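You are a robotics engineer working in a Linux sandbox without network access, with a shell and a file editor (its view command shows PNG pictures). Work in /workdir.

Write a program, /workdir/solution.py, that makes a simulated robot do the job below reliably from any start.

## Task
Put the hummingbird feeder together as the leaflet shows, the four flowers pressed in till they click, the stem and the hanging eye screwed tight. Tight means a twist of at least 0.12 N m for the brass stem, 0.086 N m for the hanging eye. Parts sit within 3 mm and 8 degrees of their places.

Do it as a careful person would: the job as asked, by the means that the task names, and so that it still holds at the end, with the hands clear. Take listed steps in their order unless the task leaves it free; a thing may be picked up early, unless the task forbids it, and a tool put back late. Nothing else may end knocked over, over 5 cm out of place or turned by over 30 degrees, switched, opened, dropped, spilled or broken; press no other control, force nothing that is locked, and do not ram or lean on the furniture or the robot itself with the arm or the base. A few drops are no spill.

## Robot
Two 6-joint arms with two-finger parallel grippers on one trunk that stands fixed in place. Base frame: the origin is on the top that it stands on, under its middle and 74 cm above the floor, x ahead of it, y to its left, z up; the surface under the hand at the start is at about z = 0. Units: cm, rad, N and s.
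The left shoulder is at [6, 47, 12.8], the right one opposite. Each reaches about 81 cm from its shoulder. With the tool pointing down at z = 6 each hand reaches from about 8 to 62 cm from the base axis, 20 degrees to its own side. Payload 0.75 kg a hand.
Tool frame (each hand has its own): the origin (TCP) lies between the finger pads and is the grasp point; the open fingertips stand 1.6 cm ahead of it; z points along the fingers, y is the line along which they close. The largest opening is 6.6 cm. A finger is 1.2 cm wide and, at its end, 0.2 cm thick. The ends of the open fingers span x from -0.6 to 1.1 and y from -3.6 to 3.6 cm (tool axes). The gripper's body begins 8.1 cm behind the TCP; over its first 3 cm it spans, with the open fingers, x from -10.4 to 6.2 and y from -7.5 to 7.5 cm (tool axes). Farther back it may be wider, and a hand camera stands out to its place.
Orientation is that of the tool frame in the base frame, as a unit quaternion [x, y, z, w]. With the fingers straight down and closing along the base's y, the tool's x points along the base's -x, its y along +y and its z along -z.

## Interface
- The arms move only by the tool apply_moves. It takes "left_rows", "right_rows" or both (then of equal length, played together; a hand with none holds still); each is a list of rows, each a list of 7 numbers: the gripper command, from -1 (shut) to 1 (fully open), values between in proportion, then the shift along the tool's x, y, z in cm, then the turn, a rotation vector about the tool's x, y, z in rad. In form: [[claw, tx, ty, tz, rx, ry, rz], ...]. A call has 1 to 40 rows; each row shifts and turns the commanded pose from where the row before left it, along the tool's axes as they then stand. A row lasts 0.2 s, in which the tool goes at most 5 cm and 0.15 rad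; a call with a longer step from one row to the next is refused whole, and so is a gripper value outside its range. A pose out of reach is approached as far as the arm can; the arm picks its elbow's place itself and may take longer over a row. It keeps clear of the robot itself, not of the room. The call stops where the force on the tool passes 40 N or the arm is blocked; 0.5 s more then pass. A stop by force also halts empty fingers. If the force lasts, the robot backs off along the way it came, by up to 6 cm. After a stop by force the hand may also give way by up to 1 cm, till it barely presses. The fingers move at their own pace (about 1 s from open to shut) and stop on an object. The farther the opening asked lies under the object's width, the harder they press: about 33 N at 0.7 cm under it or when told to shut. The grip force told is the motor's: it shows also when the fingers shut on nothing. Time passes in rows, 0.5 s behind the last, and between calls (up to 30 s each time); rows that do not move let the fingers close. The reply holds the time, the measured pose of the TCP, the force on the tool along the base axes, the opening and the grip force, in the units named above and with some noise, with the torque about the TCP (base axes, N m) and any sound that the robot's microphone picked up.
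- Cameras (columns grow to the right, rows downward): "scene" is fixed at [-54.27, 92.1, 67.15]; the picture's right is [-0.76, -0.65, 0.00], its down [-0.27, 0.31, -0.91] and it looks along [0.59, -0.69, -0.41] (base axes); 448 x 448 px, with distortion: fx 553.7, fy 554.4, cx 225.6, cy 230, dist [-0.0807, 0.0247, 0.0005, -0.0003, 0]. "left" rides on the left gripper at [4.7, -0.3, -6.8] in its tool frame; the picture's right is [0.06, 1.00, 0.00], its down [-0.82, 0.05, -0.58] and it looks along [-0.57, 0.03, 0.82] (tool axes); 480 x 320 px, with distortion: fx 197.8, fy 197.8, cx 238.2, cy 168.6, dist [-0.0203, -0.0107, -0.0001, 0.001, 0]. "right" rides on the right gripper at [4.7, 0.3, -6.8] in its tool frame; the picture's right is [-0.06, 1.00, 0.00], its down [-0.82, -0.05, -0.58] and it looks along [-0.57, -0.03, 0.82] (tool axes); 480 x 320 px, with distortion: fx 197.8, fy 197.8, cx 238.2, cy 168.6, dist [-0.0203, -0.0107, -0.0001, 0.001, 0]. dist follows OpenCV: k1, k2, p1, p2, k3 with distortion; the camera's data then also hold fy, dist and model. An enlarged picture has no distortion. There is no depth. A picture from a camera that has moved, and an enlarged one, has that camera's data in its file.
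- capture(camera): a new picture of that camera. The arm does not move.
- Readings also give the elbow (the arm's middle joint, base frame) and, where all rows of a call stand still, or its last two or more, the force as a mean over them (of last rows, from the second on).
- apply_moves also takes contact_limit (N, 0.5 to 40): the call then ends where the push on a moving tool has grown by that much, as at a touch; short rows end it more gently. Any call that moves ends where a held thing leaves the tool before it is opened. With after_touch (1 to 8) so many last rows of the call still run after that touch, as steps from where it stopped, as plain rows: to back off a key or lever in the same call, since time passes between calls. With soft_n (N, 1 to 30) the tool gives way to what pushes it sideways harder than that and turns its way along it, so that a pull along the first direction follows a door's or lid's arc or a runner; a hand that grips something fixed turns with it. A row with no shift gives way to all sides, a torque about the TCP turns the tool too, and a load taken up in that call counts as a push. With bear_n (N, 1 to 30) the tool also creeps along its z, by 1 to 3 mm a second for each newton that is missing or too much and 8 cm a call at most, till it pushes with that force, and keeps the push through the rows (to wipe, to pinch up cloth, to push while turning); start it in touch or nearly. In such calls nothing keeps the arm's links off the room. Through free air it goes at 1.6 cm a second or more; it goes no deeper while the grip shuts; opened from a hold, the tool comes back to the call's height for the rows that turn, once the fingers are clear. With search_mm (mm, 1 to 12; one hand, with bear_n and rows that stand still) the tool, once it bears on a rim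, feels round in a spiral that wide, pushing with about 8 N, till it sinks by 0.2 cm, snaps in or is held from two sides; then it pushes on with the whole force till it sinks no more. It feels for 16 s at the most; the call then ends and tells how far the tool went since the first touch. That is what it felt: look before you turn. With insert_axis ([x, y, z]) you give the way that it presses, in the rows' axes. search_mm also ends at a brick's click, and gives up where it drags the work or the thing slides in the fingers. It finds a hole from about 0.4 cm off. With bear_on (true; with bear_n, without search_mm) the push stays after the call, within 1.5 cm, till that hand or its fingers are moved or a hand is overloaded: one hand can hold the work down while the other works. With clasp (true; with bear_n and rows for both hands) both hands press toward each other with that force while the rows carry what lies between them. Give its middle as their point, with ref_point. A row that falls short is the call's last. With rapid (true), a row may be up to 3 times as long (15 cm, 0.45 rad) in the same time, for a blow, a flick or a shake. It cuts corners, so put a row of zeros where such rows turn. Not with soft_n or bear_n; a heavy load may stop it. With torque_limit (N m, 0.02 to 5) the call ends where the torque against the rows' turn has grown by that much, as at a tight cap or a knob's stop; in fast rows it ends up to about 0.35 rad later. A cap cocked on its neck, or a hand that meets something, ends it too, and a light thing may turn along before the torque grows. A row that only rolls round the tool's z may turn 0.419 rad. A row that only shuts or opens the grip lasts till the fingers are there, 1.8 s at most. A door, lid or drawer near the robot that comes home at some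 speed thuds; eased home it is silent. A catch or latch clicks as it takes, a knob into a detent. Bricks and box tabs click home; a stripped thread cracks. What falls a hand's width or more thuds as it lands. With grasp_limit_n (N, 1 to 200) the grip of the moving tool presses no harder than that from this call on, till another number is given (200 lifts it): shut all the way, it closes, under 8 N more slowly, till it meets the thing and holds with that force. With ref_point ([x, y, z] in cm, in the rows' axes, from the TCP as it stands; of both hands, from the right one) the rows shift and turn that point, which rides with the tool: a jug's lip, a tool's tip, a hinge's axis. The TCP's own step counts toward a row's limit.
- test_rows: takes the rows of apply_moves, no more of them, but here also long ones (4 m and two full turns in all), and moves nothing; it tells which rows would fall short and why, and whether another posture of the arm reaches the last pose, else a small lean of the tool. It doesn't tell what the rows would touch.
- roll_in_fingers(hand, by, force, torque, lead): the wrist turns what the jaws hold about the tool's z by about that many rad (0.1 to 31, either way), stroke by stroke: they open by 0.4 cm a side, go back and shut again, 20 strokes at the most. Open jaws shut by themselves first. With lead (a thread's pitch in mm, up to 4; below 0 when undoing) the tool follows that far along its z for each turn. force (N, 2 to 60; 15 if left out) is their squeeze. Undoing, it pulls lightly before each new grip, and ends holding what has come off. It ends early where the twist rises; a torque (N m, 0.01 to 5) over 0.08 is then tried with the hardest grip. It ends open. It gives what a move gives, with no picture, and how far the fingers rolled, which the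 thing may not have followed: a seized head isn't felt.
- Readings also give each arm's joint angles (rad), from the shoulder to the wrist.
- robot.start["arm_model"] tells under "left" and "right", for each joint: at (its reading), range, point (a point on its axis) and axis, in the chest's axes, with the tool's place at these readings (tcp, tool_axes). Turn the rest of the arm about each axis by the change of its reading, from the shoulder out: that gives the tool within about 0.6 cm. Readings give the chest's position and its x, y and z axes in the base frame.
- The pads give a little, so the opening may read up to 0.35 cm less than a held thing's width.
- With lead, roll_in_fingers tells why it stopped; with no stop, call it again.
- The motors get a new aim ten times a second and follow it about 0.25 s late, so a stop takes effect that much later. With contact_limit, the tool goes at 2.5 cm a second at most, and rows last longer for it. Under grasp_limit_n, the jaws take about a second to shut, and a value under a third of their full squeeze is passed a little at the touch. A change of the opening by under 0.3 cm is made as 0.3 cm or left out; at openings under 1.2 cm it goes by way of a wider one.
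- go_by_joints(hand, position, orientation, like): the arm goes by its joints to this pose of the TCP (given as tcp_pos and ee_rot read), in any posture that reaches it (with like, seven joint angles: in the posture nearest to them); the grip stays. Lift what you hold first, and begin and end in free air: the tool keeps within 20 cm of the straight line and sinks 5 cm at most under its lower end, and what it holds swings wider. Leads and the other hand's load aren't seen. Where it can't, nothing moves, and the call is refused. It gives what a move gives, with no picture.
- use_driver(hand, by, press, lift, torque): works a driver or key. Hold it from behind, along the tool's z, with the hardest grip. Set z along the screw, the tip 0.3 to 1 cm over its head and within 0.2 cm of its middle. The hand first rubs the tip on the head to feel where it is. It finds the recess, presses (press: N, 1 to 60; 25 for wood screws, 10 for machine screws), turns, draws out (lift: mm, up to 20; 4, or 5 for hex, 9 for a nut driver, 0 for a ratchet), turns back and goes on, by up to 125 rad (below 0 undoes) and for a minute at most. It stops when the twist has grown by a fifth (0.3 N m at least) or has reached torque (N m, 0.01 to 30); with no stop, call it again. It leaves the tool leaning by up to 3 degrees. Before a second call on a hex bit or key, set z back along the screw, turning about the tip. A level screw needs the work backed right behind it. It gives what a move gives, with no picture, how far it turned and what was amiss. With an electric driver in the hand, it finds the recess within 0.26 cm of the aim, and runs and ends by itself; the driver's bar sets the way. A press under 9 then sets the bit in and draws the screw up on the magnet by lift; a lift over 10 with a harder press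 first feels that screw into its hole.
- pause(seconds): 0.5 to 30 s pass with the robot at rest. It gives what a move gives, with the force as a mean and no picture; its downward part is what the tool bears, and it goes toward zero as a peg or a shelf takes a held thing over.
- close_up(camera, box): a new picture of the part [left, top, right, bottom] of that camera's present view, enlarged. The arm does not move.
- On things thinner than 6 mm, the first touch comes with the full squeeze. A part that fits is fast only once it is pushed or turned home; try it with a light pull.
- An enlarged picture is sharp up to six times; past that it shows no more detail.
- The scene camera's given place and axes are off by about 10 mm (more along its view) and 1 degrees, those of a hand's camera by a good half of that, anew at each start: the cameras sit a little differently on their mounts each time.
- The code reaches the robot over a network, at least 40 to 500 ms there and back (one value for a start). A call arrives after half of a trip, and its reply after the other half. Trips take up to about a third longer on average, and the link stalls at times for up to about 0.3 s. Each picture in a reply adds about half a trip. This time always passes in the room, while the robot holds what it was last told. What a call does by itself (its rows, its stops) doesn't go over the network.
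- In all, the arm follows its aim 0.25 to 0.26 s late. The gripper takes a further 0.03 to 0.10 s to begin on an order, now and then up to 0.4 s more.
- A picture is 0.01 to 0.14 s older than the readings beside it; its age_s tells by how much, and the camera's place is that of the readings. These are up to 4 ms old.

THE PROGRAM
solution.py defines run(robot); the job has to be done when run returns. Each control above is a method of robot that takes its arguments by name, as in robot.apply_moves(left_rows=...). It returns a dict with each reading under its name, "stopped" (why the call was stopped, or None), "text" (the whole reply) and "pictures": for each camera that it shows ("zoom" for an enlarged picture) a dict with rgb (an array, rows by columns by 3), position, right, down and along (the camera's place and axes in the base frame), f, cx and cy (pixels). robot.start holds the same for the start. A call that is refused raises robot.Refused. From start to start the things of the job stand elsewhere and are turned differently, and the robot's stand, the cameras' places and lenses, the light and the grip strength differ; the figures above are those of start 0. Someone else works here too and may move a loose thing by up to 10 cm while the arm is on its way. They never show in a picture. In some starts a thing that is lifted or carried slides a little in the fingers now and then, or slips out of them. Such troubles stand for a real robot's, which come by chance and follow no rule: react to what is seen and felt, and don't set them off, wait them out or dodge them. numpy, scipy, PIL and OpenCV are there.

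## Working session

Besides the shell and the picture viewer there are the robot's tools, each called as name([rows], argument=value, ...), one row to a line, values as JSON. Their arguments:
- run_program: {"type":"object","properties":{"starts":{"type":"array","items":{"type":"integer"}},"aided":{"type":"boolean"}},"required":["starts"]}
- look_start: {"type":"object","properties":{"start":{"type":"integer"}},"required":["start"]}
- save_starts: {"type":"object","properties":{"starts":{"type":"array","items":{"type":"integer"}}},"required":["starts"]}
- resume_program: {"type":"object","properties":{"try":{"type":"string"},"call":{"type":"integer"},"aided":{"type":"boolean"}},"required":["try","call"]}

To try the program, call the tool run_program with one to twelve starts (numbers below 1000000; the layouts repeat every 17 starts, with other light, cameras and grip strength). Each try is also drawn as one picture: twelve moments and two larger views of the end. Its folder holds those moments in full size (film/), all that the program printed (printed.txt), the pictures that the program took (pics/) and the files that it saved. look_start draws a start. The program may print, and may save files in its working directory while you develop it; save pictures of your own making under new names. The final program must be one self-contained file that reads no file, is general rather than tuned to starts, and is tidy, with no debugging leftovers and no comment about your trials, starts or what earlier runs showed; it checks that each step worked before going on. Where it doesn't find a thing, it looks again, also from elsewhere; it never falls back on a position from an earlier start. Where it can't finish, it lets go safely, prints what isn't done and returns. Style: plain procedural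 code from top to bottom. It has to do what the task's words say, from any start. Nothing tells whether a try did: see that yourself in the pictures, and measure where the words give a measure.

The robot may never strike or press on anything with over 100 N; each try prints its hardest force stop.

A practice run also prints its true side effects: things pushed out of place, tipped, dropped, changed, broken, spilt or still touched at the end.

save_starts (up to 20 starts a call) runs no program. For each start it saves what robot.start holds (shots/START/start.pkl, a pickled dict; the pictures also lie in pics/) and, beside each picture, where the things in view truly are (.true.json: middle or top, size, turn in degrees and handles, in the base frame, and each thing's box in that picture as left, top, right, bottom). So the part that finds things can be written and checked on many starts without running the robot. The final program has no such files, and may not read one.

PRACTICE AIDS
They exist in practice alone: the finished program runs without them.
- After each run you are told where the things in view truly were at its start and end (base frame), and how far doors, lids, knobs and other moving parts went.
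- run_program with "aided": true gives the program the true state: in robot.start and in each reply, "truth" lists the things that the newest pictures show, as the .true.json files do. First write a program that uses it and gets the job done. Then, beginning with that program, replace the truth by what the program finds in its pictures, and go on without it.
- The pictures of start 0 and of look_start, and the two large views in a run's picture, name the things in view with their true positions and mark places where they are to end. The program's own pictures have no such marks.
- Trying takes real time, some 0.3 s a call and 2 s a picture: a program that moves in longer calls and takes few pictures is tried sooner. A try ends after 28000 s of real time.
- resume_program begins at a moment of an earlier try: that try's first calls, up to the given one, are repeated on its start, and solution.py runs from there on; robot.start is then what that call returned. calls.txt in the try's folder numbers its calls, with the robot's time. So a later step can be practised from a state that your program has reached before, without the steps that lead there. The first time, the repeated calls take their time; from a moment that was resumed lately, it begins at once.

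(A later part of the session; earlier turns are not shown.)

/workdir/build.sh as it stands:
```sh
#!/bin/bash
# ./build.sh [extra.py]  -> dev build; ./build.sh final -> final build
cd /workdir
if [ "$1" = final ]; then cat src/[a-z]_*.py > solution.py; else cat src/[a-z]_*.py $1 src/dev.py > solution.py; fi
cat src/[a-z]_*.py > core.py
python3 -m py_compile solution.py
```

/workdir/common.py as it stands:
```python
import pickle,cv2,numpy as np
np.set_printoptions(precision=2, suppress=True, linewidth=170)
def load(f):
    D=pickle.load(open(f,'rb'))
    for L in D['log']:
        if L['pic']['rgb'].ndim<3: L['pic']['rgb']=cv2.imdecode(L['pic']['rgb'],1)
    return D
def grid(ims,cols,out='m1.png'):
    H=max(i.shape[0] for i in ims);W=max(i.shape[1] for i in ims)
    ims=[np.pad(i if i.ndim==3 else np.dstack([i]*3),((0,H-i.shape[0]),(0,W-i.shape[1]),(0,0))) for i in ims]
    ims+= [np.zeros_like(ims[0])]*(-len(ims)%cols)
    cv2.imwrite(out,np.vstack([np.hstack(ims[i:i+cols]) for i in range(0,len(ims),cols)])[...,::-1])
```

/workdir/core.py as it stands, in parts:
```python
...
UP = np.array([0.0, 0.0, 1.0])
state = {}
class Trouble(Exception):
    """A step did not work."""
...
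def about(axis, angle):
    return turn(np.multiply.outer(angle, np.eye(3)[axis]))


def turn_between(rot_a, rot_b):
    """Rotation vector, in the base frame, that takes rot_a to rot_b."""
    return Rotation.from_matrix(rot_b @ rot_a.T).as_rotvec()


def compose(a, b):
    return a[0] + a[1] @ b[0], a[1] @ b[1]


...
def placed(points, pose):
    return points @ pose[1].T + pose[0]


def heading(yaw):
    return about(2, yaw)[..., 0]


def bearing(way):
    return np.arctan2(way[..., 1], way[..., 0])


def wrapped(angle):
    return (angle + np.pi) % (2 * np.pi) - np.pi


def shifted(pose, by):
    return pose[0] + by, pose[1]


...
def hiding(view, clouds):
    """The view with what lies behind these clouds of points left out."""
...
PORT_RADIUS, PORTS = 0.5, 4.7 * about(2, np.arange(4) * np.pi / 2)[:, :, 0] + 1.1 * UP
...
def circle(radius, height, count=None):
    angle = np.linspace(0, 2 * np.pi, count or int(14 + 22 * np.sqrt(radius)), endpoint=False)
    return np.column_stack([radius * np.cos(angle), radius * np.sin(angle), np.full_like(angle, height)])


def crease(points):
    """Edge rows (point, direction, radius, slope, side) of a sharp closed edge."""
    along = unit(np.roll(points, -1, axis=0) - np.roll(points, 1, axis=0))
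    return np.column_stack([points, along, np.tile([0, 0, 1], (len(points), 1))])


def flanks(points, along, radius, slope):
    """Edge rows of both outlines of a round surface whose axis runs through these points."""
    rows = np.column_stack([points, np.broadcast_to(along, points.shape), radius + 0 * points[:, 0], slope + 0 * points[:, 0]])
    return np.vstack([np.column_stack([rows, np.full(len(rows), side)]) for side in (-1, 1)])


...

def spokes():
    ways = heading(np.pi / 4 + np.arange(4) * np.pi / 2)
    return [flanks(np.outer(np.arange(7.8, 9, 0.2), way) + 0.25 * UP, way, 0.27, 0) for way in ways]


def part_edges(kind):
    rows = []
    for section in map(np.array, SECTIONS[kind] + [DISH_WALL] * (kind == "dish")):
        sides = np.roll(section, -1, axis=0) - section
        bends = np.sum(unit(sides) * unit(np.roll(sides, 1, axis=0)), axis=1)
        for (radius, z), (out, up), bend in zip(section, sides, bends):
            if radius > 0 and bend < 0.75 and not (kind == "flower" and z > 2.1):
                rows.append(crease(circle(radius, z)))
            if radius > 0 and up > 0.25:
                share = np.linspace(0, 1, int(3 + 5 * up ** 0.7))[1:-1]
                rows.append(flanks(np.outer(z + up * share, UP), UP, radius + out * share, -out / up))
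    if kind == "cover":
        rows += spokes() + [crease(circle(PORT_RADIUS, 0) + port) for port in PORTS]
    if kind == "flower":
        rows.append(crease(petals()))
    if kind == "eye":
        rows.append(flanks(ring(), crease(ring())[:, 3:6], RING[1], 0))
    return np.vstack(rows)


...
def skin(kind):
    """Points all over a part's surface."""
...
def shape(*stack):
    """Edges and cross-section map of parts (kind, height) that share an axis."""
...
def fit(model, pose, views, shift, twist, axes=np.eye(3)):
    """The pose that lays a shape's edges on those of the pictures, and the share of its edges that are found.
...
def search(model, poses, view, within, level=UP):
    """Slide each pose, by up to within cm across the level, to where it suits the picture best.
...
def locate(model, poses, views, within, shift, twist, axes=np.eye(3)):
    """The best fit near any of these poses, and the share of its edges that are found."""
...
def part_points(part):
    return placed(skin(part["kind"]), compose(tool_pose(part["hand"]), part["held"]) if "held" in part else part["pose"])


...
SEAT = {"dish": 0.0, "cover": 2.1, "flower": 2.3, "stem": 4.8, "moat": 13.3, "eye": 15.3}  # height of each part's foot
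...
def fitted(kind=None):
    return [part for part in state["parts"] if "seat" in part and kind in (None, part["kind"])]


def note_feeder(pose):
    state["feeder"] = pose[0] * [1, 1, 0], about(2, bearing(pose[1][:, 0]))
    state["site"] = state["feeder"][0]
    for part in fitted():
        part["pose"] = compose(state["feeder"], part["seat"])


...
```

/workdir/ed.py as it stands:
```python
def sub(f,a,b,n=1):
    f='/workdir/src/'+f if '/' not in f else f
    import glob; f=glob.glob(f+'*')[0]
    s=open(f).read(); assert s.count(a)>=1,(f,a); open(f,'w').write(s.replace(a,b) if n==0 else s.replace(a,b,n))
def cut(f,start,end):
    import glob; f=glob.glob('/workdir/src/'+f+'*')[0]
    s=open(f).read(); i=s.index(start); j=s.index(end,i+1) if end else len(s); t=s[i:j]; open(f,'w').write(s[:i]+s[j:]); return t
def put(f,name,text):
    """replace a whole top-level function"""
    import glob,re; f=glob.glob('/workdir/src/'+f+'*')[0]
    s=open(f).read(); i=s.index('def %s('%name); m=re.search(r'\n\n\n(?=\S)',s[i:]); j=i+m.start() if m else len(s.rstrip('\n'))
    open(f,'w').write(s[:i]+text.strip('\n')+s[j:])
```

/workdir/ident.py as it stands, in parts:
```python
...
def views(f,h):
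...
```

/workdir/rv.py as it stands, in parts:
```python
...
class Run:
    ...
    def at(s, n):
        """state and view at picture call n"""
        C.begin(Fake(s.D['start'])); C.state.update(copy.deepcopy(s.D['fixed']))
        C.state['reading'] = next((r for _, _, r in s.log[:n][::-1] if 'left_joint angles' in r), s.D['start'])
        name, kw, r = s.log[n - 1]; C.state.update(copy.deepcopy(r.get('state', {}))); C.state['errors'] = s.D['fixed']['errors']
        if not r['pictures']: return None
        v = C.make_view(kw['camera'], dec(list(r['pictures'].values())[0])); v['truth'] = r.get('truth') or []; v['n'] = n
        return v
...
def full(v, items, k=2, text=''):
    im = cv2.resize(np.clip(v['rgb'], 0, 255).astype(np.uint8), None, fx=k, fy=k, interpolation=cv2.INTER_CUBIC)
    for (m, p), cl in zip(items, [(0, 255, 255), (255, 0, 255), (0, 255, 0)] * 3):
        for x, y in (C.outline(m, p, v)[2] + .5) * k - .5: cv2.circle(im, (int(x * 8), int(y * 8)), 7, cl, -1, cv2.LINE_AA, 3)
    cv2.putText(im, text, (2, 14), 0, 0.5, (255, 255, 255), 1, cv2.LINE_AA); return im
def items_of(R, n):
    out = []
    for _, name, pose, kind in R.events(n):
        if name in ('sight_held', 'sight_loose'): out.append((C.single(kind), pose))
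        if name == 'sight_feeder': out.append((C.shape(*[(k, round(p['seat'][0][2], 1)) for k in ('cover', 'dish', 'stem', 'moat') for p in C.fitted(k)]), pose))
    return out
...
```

View /workdir/m1.png

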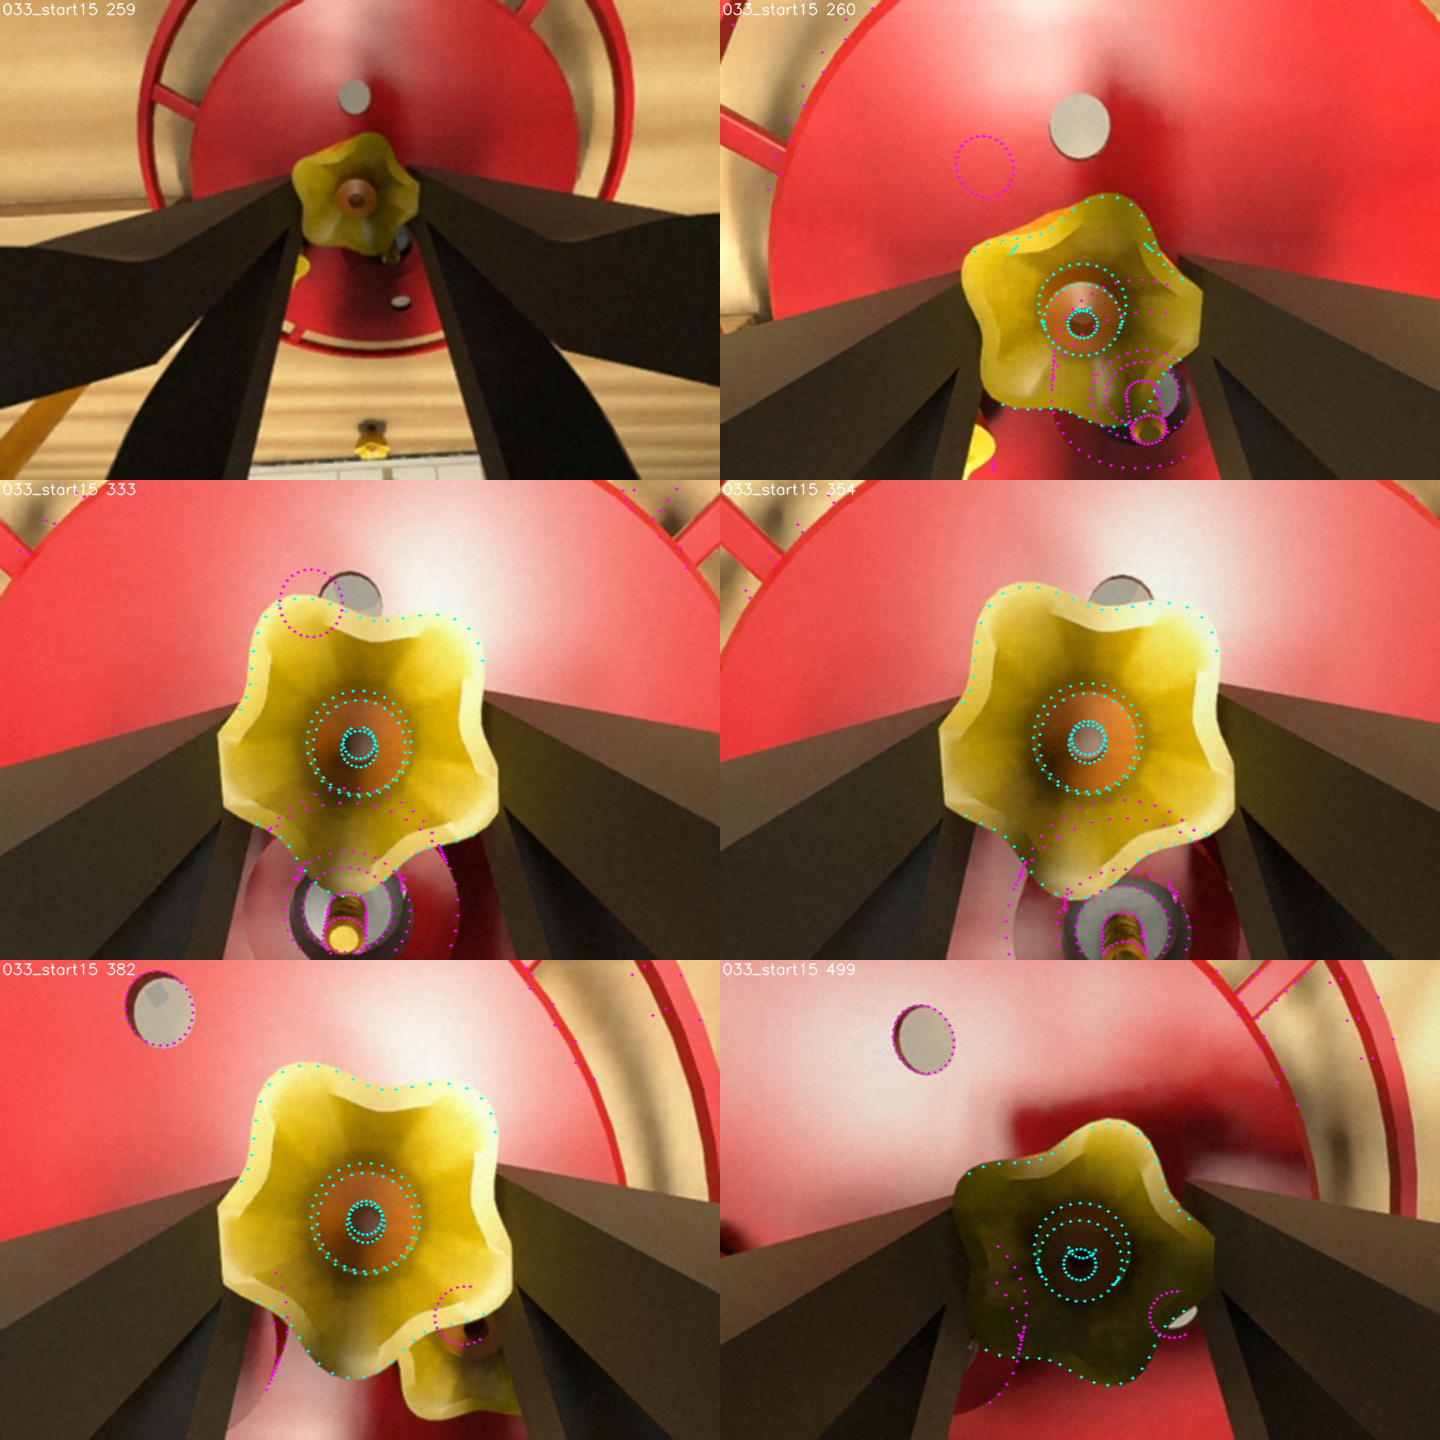

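```bash
cd /workdir && python3 - <<'E'
from ed import *
sub('d_','''def spokes():
    ways = heading(np.pi / 4 + np.arange(4) * np.pi / 2)
    return [flanks(np.outer(np.arange(7.8, 9, 0.2), way) + 0.25 * UP, way, 0.27, 0) for way in ways]
''','''def cover_marks():
    """Edge rows of what shows how the cover is turned: its spokes and its ports."""
    ways = heading(np.pi / 4 + np.arange(4) * np.pi / 2)
    spokes = [flanks(np.outer(np.arange(7.8, 9, 0.1), way) + 0.25 * UP, way, 0.27, 0) for way in ways]
    return np.vstack(spokes + [crease(circle(PORT_RADIUS, 0) + port) for port in PORTS])
''')
sub('d_','rows += spokes() + [crease(circle(PORT_RADIUS, 0) + port) for port in PORTS]','rows.append(cover_marks())')
put('j_','sight_feeder','''
def feeder_shape():
    return shape(*[(kind, round(part["seat"][0][2], 1)) for kind in ("cover", "dish", "stem", "moat") for part in fitted(kind)])


def cover_turn(pose, view):
    """The feeder's pose, turned about its axis till the cover's spokes and ports suit the picture."""
    marks = dict(feeder_shape(), edges=cover_marks() + SEAT["cover"] * np.eye(9)[2])
    found = search(marks, [(pose[0], pose[1] @ about(2, angle)) for angle in np.arange(-26, 27) * 0.03], view, 0)
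    return max(found, key=lambda each: each[0] - 0.1 * np.sum(turn_between(pose[1], each[1][1]) ** 2))[1]


def sight_feeder(views, within=1.5):
    """Where these pictures show the feeder, as far as it is built."""
    held = [part_points(part) for part in state["parts"] if "held" in part]
    whole, give = hiding(views[-1], held), ([1, 1, 0.3], [0.015, 0.015, 0.1])
    pose = locate(feeder_shape(), [state["feeder"]], [whole], within, *give)[0]
    if fitted("cover"):
        pose = cover_turn(pose, whole)
    flowers = [placed(skin("flower"), compose(pose, part["seat"])) for part in fitted("flower")]
    pose, share = fit(feeder_shape(), pose, [hiding(view, held + flowers) for view in views], *give)
    if share < 0.3:
        raise Trouble("the feeder is not where it was")
    note_feeder(pose)
    return pose
''')
E
./build.sh; cat > t1.py <<'E'
from rv import *
import time
for name in sys.argv[1:]:
    R=Run(name); out=[]
    for n,ev,pose,_ in R.D['events']:
        if ev!='sight_feeder': continue
        vs=[R.at(n-1)] if R.log[n-1][0]=='close_up' else []
        vs=[R.at(n)]+vs
        if vs[0] is None or 'feeder' not in C.state: continue
        T=[t for v in vs for t in v['truth'] if 'cover' in t['name']]
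        if not T or not C.fitted('cover'): continue
        t0=time.time(); sh=[0]
        f=C.fit
        def ff(*a,**k):
            r=f(*a,**k); sh[0]=r[1]; return r
        C.fit=ff
        try: p=C.sight_feeder(vs)
        except C.Trouble: print(n,'trouble',sh); continue
        finally: C.fit=f
        e=lambda p:np.degrees(C.wrapped(4*(C.bearing(p[1][:,0])-np.radians(T[0]['yaw'])))/4)
        c=lambda p:C.placed(3.45*C.UP,p)-T[0]['centre']
        out.append('%d: %.0f>%.1f %.2f %s'%(n,e(pose),e(p),sh[0],(c(p)-c(pose)).round(1) if abs(c(p)-c(pose)).max()>0.15 else ''))
    print(name,'%.1fs'%(time.time()-t0),' | '.join(out))
E
(python3 t1.py 033_start15 033_start10 033_start9 > o1.txt 2>&1 &) ; python3 t1.py 033_start13 033_start12 032_start12 032_start13; sleep 5; cat o1.txt; grep -h -B2 "snap" runs/0[012]*/printed.txt | cut -c1-150 | head -40
```

```text
033_start13 0.9s 199: 0>0.5 0.67  | 223: -0>0.3 0.67 [-0.   0.2 -0.1] | 240: 0>0.5 0.59  | 244: 0>0.3 0.69  | 254: -41>0.4 0.64  | 258: 0>0.3 0.69  | 271: 0>0.3 0.66  | 275: 0>0.4 0.69  | 287: 0>0.8 0.60  | 295: 0>0.1 0.64  | 319: 0>0.2 0.60  | 334: -14>0.2 0.55  | 341: -0>0.6 0.65  | 364: -0>-0.1 0.69  | 374: 7>-2.1 0.38  | 382: -0>-0.1 0.60  | 407: -0>-0.3 0.66  | 417: -14>-0.2 0.59  | 423: -0>-0.2 0.66  | 448: 13>-0.1 0.64  | 458: -0>10.9 0.36 [ 0.7  0.3 -0.1] | 486: -0>-0.0 0.58  | 495: -4>0.0 0.57  | 505: 4>-0.4 0.59  | 518: 4>0.4 0.61  | 531: 21>0.3 0.60  | 545: 32>0.5 0.61  | 561: -43>-0.1 0.58  | 576: -35>-0.8 0.63  | 595: -16>8.8 0.57  | 631: 0>-0.2 0.70  | 655: 0>0.1 0.75  | 668: 0>0.2 0.58  | 751: -14>-0.0 0.60  | 771: 1>0.7 0.59 
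033_start12 0.8s 277: 1>0.1 0.66  | 303: 0>0.6 0.70  | 320: -1>-0.3 0.66  | 324: -0>-0.2 0.69  | 339: -28>-0.4 0.68  | 343: 0>0.3 0.46 [-0.1 -0.2 -0. ] | 360: 0>0.1 0.69  | 364: 0>0.3 0.71  | 379: -28>0.7 0.68  | 388: 0>0.1 0.69  | 413: 0>0.1 0.66  | 428: -5>-0.7 0.34 [-0.   0.4 -0. ] | 435: 0>0.1 0.68  | 462: 0>0.2 0.67  | 478: -0>-0.1 0.63  | 485: -0>-0.3 0.71  | 507: 0>0.2 0.68  | 524: 0>-1.3 0.54  | 534: 0>0.1 0.67  | 559: -0>-0.3 0.74  | 573: -0>-0.1 0.77  | 657: 0>0.6 0.75  | 673: 0>0.3 0.80  | 688: -13>0.3 0.55 
032_start12 0.7s 195: -0>-0.3 0.71  | 216: -0>-0.3 0.70  | 227: -0>-0.3 0.62  | 239: 0>0.8 0.68 
032_start13 0.7s 
033_start15 0.7s 178: 0>0.1 0.62  | 210: -0>-0.4 0.56  | 226: 0>1.3 0.69  | 235: -0>-0.1 0.67  | 260: 23>0.4 0.59 [ 0.2  0.  -0. ] | 280: 1>0.2 0.54  | 284: 1>1.1 0.68  | 297: -7>-0.0 0.56  | 304: -1>-0.1 0.64  | 333: 7>-0.7 0.59  | 350: -0>1.2 0.47  | 354: -41>0.0 0.58  | 378: -42>-1.7 0.45  | 382: -1>0.1 0.56  | 395: -33>0.2 0.35 [-0.2 -0.   0.1] | 413: -30>-0.6 0.66  | 499: -1>-0.5 0.63  | 508: 13>0.1 0.48  | 527: 0>0.4 0.60  | 607: 0>2.1 0.62  | 615: -1>-0.9 0.51 [-0.4  0.1 -0.2] | 642: -3>-0.2 0.61  | 657: 4>-0.8 0.61  | 673: -1>-1.2 0.60  | 689: 0>0.5 0.60  | 708: 9>-0.4 0.61  | 729: 4>-0.3 0.57  | 746: -0>1.9 0.37 [ 0.3 -0.2  0.3] | 764: -0>-0.3 0.59  | 784: -4>0.2 0.61 
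033_start10 0.4s 228: -0>-0.2 0.61  | 254: -0>-0.1 0.56  | 276: 0>-1.4 0.61  | 280: -0>-0.0 0.65  | 300: 33>-0.3 0.58  | 304: -0>-0.0 0.63  | 326: -0>-0.5 0.62  | 330: -0>0.0 0.64  | 355: 28>-0.2 0.60  | 359: -0>-0.0 0.61  | 383: 35>-0.1 0.59  | 387: -0>-0.0 0.59  | 408: -0>-0.2 0.61  | 412: -0>0.0 0.59  | 436: -0>-0.3 0.63  | 440: -0>0.0 0.57  | 459: -5>-0.1 0.55  | 473: 1>0.7 0.67  | 555: 1>0.6 0.55  | 576: -6>1.1 0.56  | 590: -0>-0.6 0.64  | 677: -0>-0.0 0.69  | 696: -0>-0.5 0.53  | 700: -0>0.0 0.67  | 719: 14>0.3 0.55  | 723: 0>1.0 0.39 [ 0.2  0.  -0.1] | 747: 7>-0.4 0.54  | 762: 3>-0.0 0.38 
033_start9 0.3s 181: 1>0.6 0.72  | 205: 0>0.2 0.68  | 221: 40>-0.1 0.66  | 230: 3>-0.2 0.67  | 255: 0>-1.7 0.52 [-0.   0.2  0. ] | 274: -35>0.1 0.67  | 278: 0>0.2 0.67  | 296: -41>0.3 0.63  | 300: 0>0.3 0.69  | 321: 0>0.3 0.66  | 325: -0>0.3 0.68  | 343: 4>-0.3 0.68  | 350: -1>-0.2 0.69 
      truth feeder cover [17.2, -0.7, 3.5] -39.0 0 [2.1, 4.8]
[51] x t=167.7 [20.83 -3.58  4.95] lean [0.59 1.46] F [ 1.1  1.7 18.2] w 2.6 24.9 lag [-0.33 -0.16 -1.18] 
     right joints allow a turn about the tool's z of: [2.618, -3.316] | heard: snap
```

```bash
cd /workdir && cat > t2.py <<'E'
from rv import *
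ims=[]
for a in sys.argv[1:]:
    if '_' in a: R=Run(a); continue
    n=int(a); vs=[R.at(n-1)] if R.log[n-1][0]=='close_up' else []
    vs=[R.at(n)]+vs
    p0=C.state['feeder']; p=C.sight_feeder(vs)
    ims.append(full(vs[-1],[(C.feeder_shape(),p)],1.3,R.name+' '+a))
grid(ims,2)
E
python3 t2.py 033_start13 374 458 595 033_start15 746 395 033_start10 762
```

```text
(no output)
```

View /workdir/m1.png

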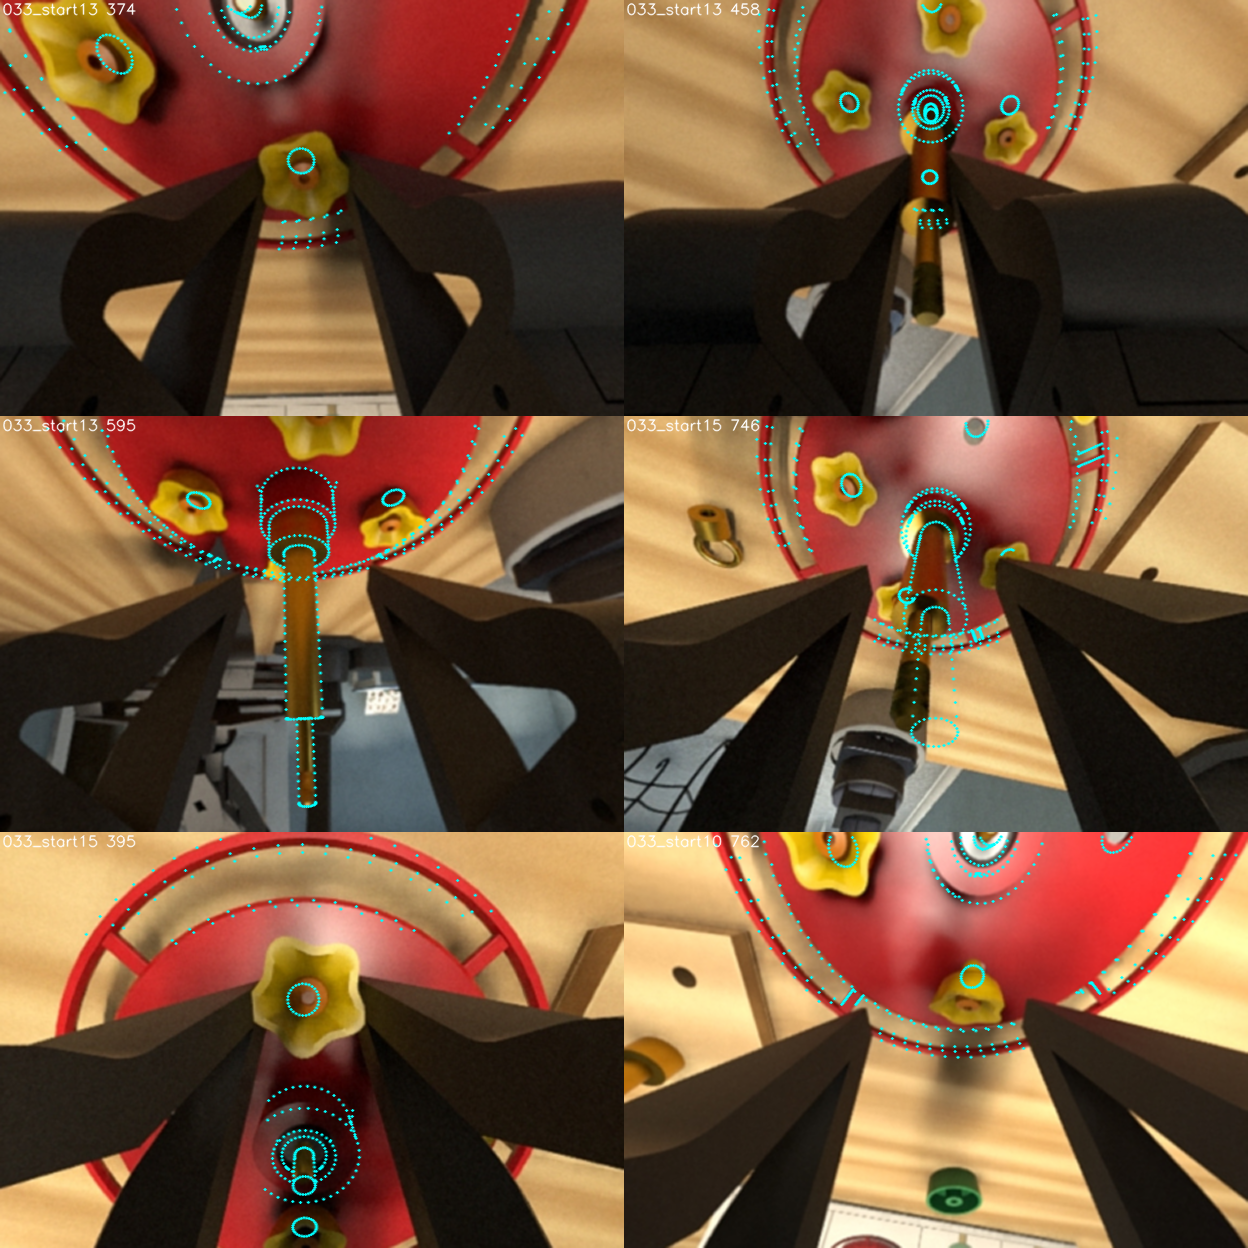

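```bash
cd /workdir && python3 - <<'E'
from ed import *
put('j_','sight_feeder','''
def sight_feeder(views, within=1.5):
    """Where these pictures show the feeder, as far as it is built."""
    held = [part_points(part) for part in state["parts"] if "held" in part]
    whole, give = hiding(views[-1], held), ([1, 1, 0.3], [0.015, 0.015, 0.1])
    pose = locate(feeder_shape(), [shifted(state["feeder"], z * UP) for z in (-0.6, -0.3, 0, 0.3, 0.6)], [whole], within, *give)[0]
    if fitted("cover"):
        pose = cover_turn(pose, whole)
    flowers = [placed(skin("flower"), compose(pose, part["seat"])) for part in fitted("flower")]
    views = [hiding(view, held + flowers) for view in views[::-1]]
    pose, share = locate(feeder_shape(), [shifted(pose, z * UP) for z in (-0.3, -0.15, 0, 0.15, 0.3)], views, 0.6, *give)
    if share < 0.3:
        raise Trouble("the feeder is not where it was")
    note_feeder(pose)
    return pose
''')
E
./build.sh; sed -i 's/f=C.fit$/f=C.locate/; s/C.fit=ff/C.locate=ff/; s/C.fit=f$/C.locate=f/' t1.py
sed -i "s/        out.append(/        if sh[0]<0.53 or abs(e(p))>1.5 or abs(c(p)-c(pose)).max()>0.15: out.append(/" t1.py
(python3 t1.py 033_start15 033_start10 033_start9 > o1.txt 2>&1 &) ; python3 t1.py 033_start13 033_start12 032_start12; sleep 25; cat o1.txt
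```

```text
033_start13 1.4s 223: -0>0.2 0.67 [-0.   0.2 -0.1] | 374: 7>-1.9 0.50  | 458: -0>-1.1 0.56 [ 0.1  0.  -0.2] | 518: 4>0.1 0.61 [ 0.  -0.  -0.3] | 576: -35>-0.7 0.62 [-0.  -0.  -0.2] | 595: -16>9.2 0.56  | 631: 0>-0.3 0.70 [0.  0.  0.2]
033_start12 1.3s 524: 0>-2.6 0.55 [ 0.1 -0.  -0.2] | 688: -13>-1.8 0.55 
032_start12 1.3s 
033_start15 1.1s 210: -0>-0.2 0.66 [-0.   0.1 -0.2] | 260: 23>0.3 0.63 [ 0.2  0.  -0.1] | 280: 1>-0.2 0.45 [ 0.3  0.  -0.3] | 297: -7>-0.5 0.64 [ 0.2  0.  -0.2] | 354: -41>0.1 0.64 [-0.1 -0.  -0.3] | 395: -33>2.8 0.56  | 607: 0>2.1 0.62  | 615: -1>-0.3 0.51 
033_start10 0.5s 387: -0>-0.1 0.54 [-0.  -0.1  0.2] | 696: -0>-0.5 0.53  | 762: 3>0.7 0.59 [-0.2 -0.1  0.1]
033_start9 0.5s 255: 0>2.3 0.51 [ 0.2  0.  -0.4]
```

```bash
cd /workdir && grep -v '^\s*$' runs/033_start13/printed.txt | cut -c1-150 | sed -n '/tighten_stem/,$p' | head -70; grep -v '^\s*$' runs/033_start12/printed.txt | cut -c1-150 | tail -42
```

```text
 583  1031   tighten_stem =====
 595  1047    sight_feeder: 0.57 cover [18.69  1.35  3.49] t0 | true t0 err [ 0.89  0.25 -0.01] lean [-0.    0.01]
 608  1075  fit_moat =====
 608  1075   take moat
 612  1081    identify: right 1.54 moat [  3.94 -23.28   0.92] t1 | true t0 err [ 0.84  0.32 -0.08]  grip {'cost': 0.21, 'yaw': 1.57, 'tilt': 0.0, 're
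 615  1084    sight_loose: 0.80 moat [  3.93 -23.27   1.  ] t0 | true t0 err [ 0.83  0.33 -0.  ]
 622  1093    sink: True gap -0.01 R tip [  3.98 -23.22   0.68] push 1.9 w 6.58
 626  1096    sight_held: 0.78 moat [  3.88 -23.5    5.06] t0 | true t1 err [ 0.88  0.3  -0.04]  held [ 0.34 -0.01  2.25] ax [-0.01  0.  ]
 626  1096   take: R tip [  3.87 -23.47   4.77] push -8.4 w 5.15 True skew 0.01 foot [ 0.34 -0.01  2.25]
 626  1096   enter moat
 631  1108    sight_held: 0.79 moat [16.09  2.96 19.36] t0 | true t0 err [ 0.79  0.16 -0.04]  held [ 0.34 -0.03  2.29] ax [-0.01 -0.  ]
 631  1108    sight_feeder: 0.70 cover [18.53  1.39  3.36] t0 | true t0 err [ 0.83  0.19 -0.14] lean [-0.    0.01]
 631  1108    aim: move [ 2.82 -0.09 -2.25] true [ 2.88 -0.2  -2.2 ]
 653  1135    sink: True gap -0.23 R tip [18.56  1.72 15.47] push -2.0 w 5.12
 655  1135    sight_held: 0.81 moat [18.57  1.7  15.76] t2 | true t2 err [ 0.77  0.2  -0.04]  held [0.33 0.02 2.26] ax [-0. -0.]
 655  1135    sight_feeder: 0.74 cover [18.54  1.55  3.42] t1 | true t0 err [ 0.84  0.15 -0.08] lean [-0.    0.01]
 655  1135    aim: move [-0.05 -0.04  1.41] true [-0.04 -0.14  1.5 ]
 664  1146   sink: False gap 0.94 R tip [18.56  1.65 13.95] push 9.7 w 5.12
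 668  1149   sight_feeder: 0.58 cover [18.6   1.56  3.32] t0 | true t0 err [ 0.8   0.16 -0.18] lean [-0.  0.]
 668  1149  fit_eye =====
 668  1149   take eye
 673  1167    identify: right 1.44 eye [ 35.73 -41.12   0.91] t103 | true t104 err [1.03 0.08 0.21]  grip {'cost': 12.97, 'yaw': -2.44, 'tilt': -0.55,
 677  1176    identify: right 1.41 eye [ 35.65 -41.1    0.86] t107 | true t104 err [0.95 0.1  0.16]  grip {'cost': 17.49, 'yaw': -2.45, 'tilt': 0.0, '
 680  1180    sight_loose: 0.70 eye [ 35.57 -41.17   0.74] t108 | true t104 err [0.87 0.03 0.04]
 685  1187    sink: True gap -0.03 R tip [ 36.38 -40.38   0.54] push 2.0 w 4.03
 689  1190    sight_held: 0.50 eye [ 35.16 -41.26   3.83] t106 | true t102 err [ 0.96  0.04 -0.07]  held [1.37 0.03 0.69] ax [-0.96  0.01]
 689  1190   take: R tip [ 35.86 -40.57   3.58] push -7.8 w 1.82 False skew 1.87 foot [1.37 0.03 0.69]
 689  1190   put_down eye
 693  1201    sight_held: 0.56 eye [ 40.7  -41.71   2.48] t104 | true t101 err [1.   0.09 0.08]  held [1.25 0.02 0.68] ax [-0.96  0.02]
 697  1206    sink: False gap 0.95 R tip [ 39.06 -41.96   0.51] push 11.7 w 1.82
 701  1210   put_down: eye [ 40.17 -41.89   0.79] t104 | true t104 err [0.97 0.01 0.09]
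 701  1210   take eye
 706  1215    identify: right 1.63 eye [ 40.09 -41.8    0.52] t104 | true t104 err [ 0.89  0.1  -0.18]  grip {'cost': 9.78, 'yaw': 0.03, 'tilt': -0.66
 709  1219    sight_loose: 0.81 eye [ 40.12 -41.8    0.63] t105 | true t104 err [ 0.92  0.1  -0.07]
 713  1224    sink: True gap 0.03 R tip [ 38.63 -41.78   0.54] push 6.5 w 4.00
 717  1227    sight_held: 0.57 eye [ 39.79 -41.85   3.12] t106 | true t106 err [ 0.89 -0.05 -0.28]  held [ 0.93 -0.08  1.35] ax [-0.91  0.  ]
 717  1227   take: R tip [ 38.08 -41.79   3.16] push -7.4 w 1.88 False skew 1.15 foot [ 0.93 -0.08  1.35]
 717  1227   put_down eye
 722  1240    sight_held: 0.65 eye [ 42.74 -36.92   3.56] t17 | true t17 err [0.94 0.28 0.16]  held [ 0.9  -0.05  1.34] ax [-0.91  0.  ]
 725  1244    sink: False gap 1.07 R tip [ 42.37 -36.92   0.69] push 14.7 w 1.88
 730  1249   put_down: eye [ 42.4  -36.86   2.15] t0 | true t0 err [ 0.8   0.94 -0.05]
 730  1249   take eye
 735  1262    identify: right 1.44 eye [ 42.6  -37.75   2.02] t1 | true t0 err [ 1.    0.05 -0.18]  grip {'cost': 0.22, 'yaw': -0.11, 'tilt': 0.0, 're
 738  1265    sight_loose: 0.68 eye [ 42.57 -37.77   2.22] t1 | true t0 err [0.97 0.03 0.02]
 742  1270    sink: True gap -0.16 R tip [ 42.46 -37.75   0.26] push 1.1 w 3.98
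 746  1273    sight_held: 0.68 eye [ 42.19 -37.88   5.03] t1 | true t2 err [0.99 0.02 0.03]  held [0.12 0.01 1.71] ax [ 0.03 -0.01]
 746  1273   take: R tip [ 42.   -37.85   3.04] push -8.1 w 1.75 True skew -0.03 foot [0.12 0.01 1.71]
 746  1273   enter eye
 751  1285    sight_held: 0.70 eye [17.03  1.95 20.49] t0 | true t1 err [ 0.83  0.15 -0.11]  held [0.12 0.02 1.69] ax [ 0.02 -0.  ]
 751  1285    sight_feeder: 0.58 cover [18.58  1.53  3.36] t0 | true t0 err [ 0.78  0.13 -0.14] lean [0. 0.]
 751  1285    aim: move [ 1.59 -0.   -2.23] true [ 1.65  0.   -2.2 ]
 769  1307    sink: False gap 0.08 R tip [18.88  1.53 15.98] push 11.4 w 1.75
 771  1307    sight_held: 0.71 eye [18.73  1.6  17.98] t0 | true t0 err [ 0.93  0.1  -0.12]  held [ 0.14 -0.03  1.69] ax [0.02 0.  ]
 771  1307    sight_feeder: 0.58 cover [18.69  1.52  3.48] t0 | true t0 err [ 0.89  0.12 -0.02] lean [0.   0.01]
 771  1307    aim: move [-0.02 -0.02  0.39] true [ 0.02 -0.1   0.3 ]
 771  1307   hold_feeder =====
Trouble: the left hand finds no room
 778  1325  look_around =====
 830  1452  look_around: cover0[19  1] dish0[19  1] moat0[19  1] stem0[19  1] flower0[19 -3] flower0[19  6] flower0[14  2] flower0[23  1] eye0[19  1]
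 calls 830 real 1904 cpu 90 clock 1451.8
 633  1056   take moat
 637  1064    identify: right 1.82 moat [ 42.54 -26.04   0.86] t1 | true t0 err [ 0.44 -0.24 -0.14]  grip {'cost': 0.19, 'yaw': 0.26, 'tilt': 0.0, 're
 640  1066    sight_loose: 0.85 moat [ 42.55 -26.05   0.89] t1 | true t0 err [ 0.45 -0.25 -0.11]
 649  1077    sink: True gap -0.19 R tip [ 42.46 -26.14   0.4 ] push -0.1 w 6.60
 653  1080    sight_held: 0.82 moat [ 42.48 -26.19   5.16] t1 | true t1 err [ 0.38 -0.19 -0.14]  held [ 0.21 -0.01  2.  ] ax [0.01 0.  ]
 653  1080   take: R tip [ 42.4  -26.2    4.61] push -5.8 w 5.27 True skew -0.01 foot [ 0.21 -0.01  2.  ]
 653  1080   enter moat
 657  1088    sight_held: 0.79 moat [20.71 -2.49 19.3 ] t1 | true t1 err [ 0.31 -0.29 -0.1 ]  held [0.24 0.03 2.05] ax [ 0.01 -0.  ]
 657  1088    sight_feeder: 0.75 cover [18.22 -0.99  3.36] t0 | true t0 err [ 0.22 -0.29 -0.14] lean [-0.    0.01]
 657  1088    aim: move [ 2.95 -0.1  -2.19] true [ 2.83 -0.1  -2.2 ]
 671  1106    sink: True gap 0.05 R tip [18.19 -0.82 15.51] push 4.3 w 5.27
 673  1106    sight_held: 0.82 moat [18.29 -0.85 16.  ] t1 | true t1 err [ 0.29 -0.35 -0.2 ]  held [0.2  0.02 2.06] ax [ 0.01 -0.  ]
 673  1106    sight_feeder: 0.79 cover [18.26 -1.01  3.42] t1 | true t0 err [ 0.26 -0.31 -0.08] lean [-0.01  0.02]
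 673  1106    aim: move [ 0.14 -0.04  1.16] true [-0.1   0.17  1.1 ]
 684  1119   sink: False gap 1.03 R tip [18.19 -0.93 13.83] push 9.7 w 5.21
 688  1123   sight_feeder: 0.54 cover [18.29 -1.05  3.75] t0 | true t0 err [ 0.29 -0.35  0.25] lean [0.   0.01]
 688  1123  fit_eye =====
 688  1123   take eye
 694  1143    identify: right 1.67 eye [ 13.98 -15.29   0.37] t101 | true t104 err [ 0.38 -0.39 -0.33]  grip {'cost': 9.45, 'yaw': -2.48, 'tilt': -0.6
 697  1146    sight_loose: 0.77 eye [ 13.96 -15.25   0.57] t101 | true t104 err [ 0.36 -0.35 -0.13]
 705  1156    sink: True gap -0.03 R tip [ 15.17 -14.31   0.35] push 2.4 w 4.03
 709  1159    sight_held: 0.77 eye [ 13.77 -15.77   4.18] t101 | true t103 err [ 0.27 -0.27 -0.32]  held [1.   0.04 1.41] ax [-0.89 -0.01]
 709  1159   take: R tip [ 15.02 -14.71   4.05] push -7.0 w 1.86 False skew 1.11 foot [1.   0.04 1.41]
 709  1159   put_down eye
 717  1187    sight_held: 0.78 eye [  9.97 -14.05   3.95] t15 | true t17 err [ 0.47 -0.15 -0.15]  held [0.91 0.07 1.41] ax [-0.9  -0.01]
 725  1196    sink: False gap 0.82 R tip [ 10.24 -14.66   0.49] push 10.2 w 1.86
 729  1201   put_down: eye [ 10.24 -14.57   2.15] t0 | true t0 err [ 1.64 -0.07 -0.05]
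 729  1201   take eye
 735  1216    identify: right 1.49 eye [  8.89 -14.88   2.09] t1 | true t0 err [ 0.29 -0.38 -0.11]  grip {'cost': 0.53, 'yaw': 5.4, 'tilt': 0.0, 'read
 738  1219    sight_loose: 0.74 eye [  8.83 -14.85   2.12] t2 | true t0 err [ 0.23 -0.35 -0.08]
 746  1229    sink: True gap -0.05 R tip [  8.9  -14.89   0.27] push 2.2 w 3.97
 750  1232    sight_held: 0.70 eye [  8.84 -15.11   6.01] t2 | true t0 err [ 0.24 -0.31 -0.09]  held [0.37 0.03 1.73] ax [ 0.04 -0.01]
 750  1232   take: R tip [  8.88 -15.26   4.03] push -7.8 w 1.74 True skew -0.04 foot [0.37 0.03 1.73]
 750  1232   enter eye
Trouble: the right hand finds no room
 753  1236  put_down eye
 759  1254   sight_held: 0.71 eye [  7.57 -14.03   3.92] t2 | true t3 err [ 0.27 -0.33 -0.08]  held [0.47 0.03 1.72] ax [ 0.05 -0.02]
 766  1262   sink: False gap 0.93 R tip [  7.55 -14.6    0.11] push 9.4 w 1.74
 769  1266  put_down: eye [  7.73 -14.64   2.15] t0 | true t0 err [ 0.23 -0.24 -0.05]
 771  1275  look_around =====
 823  1402  look_around: cover0[18 -1] dish0[18 -1] stem0[18 -1] flower0[14 -1] flower0[18 -6] flower0[23 -1] flower0[18  4] moat0[18 -1] eye1[  8 -15
 calls 823 real 1494 cpu 86 clock 1402.3
```

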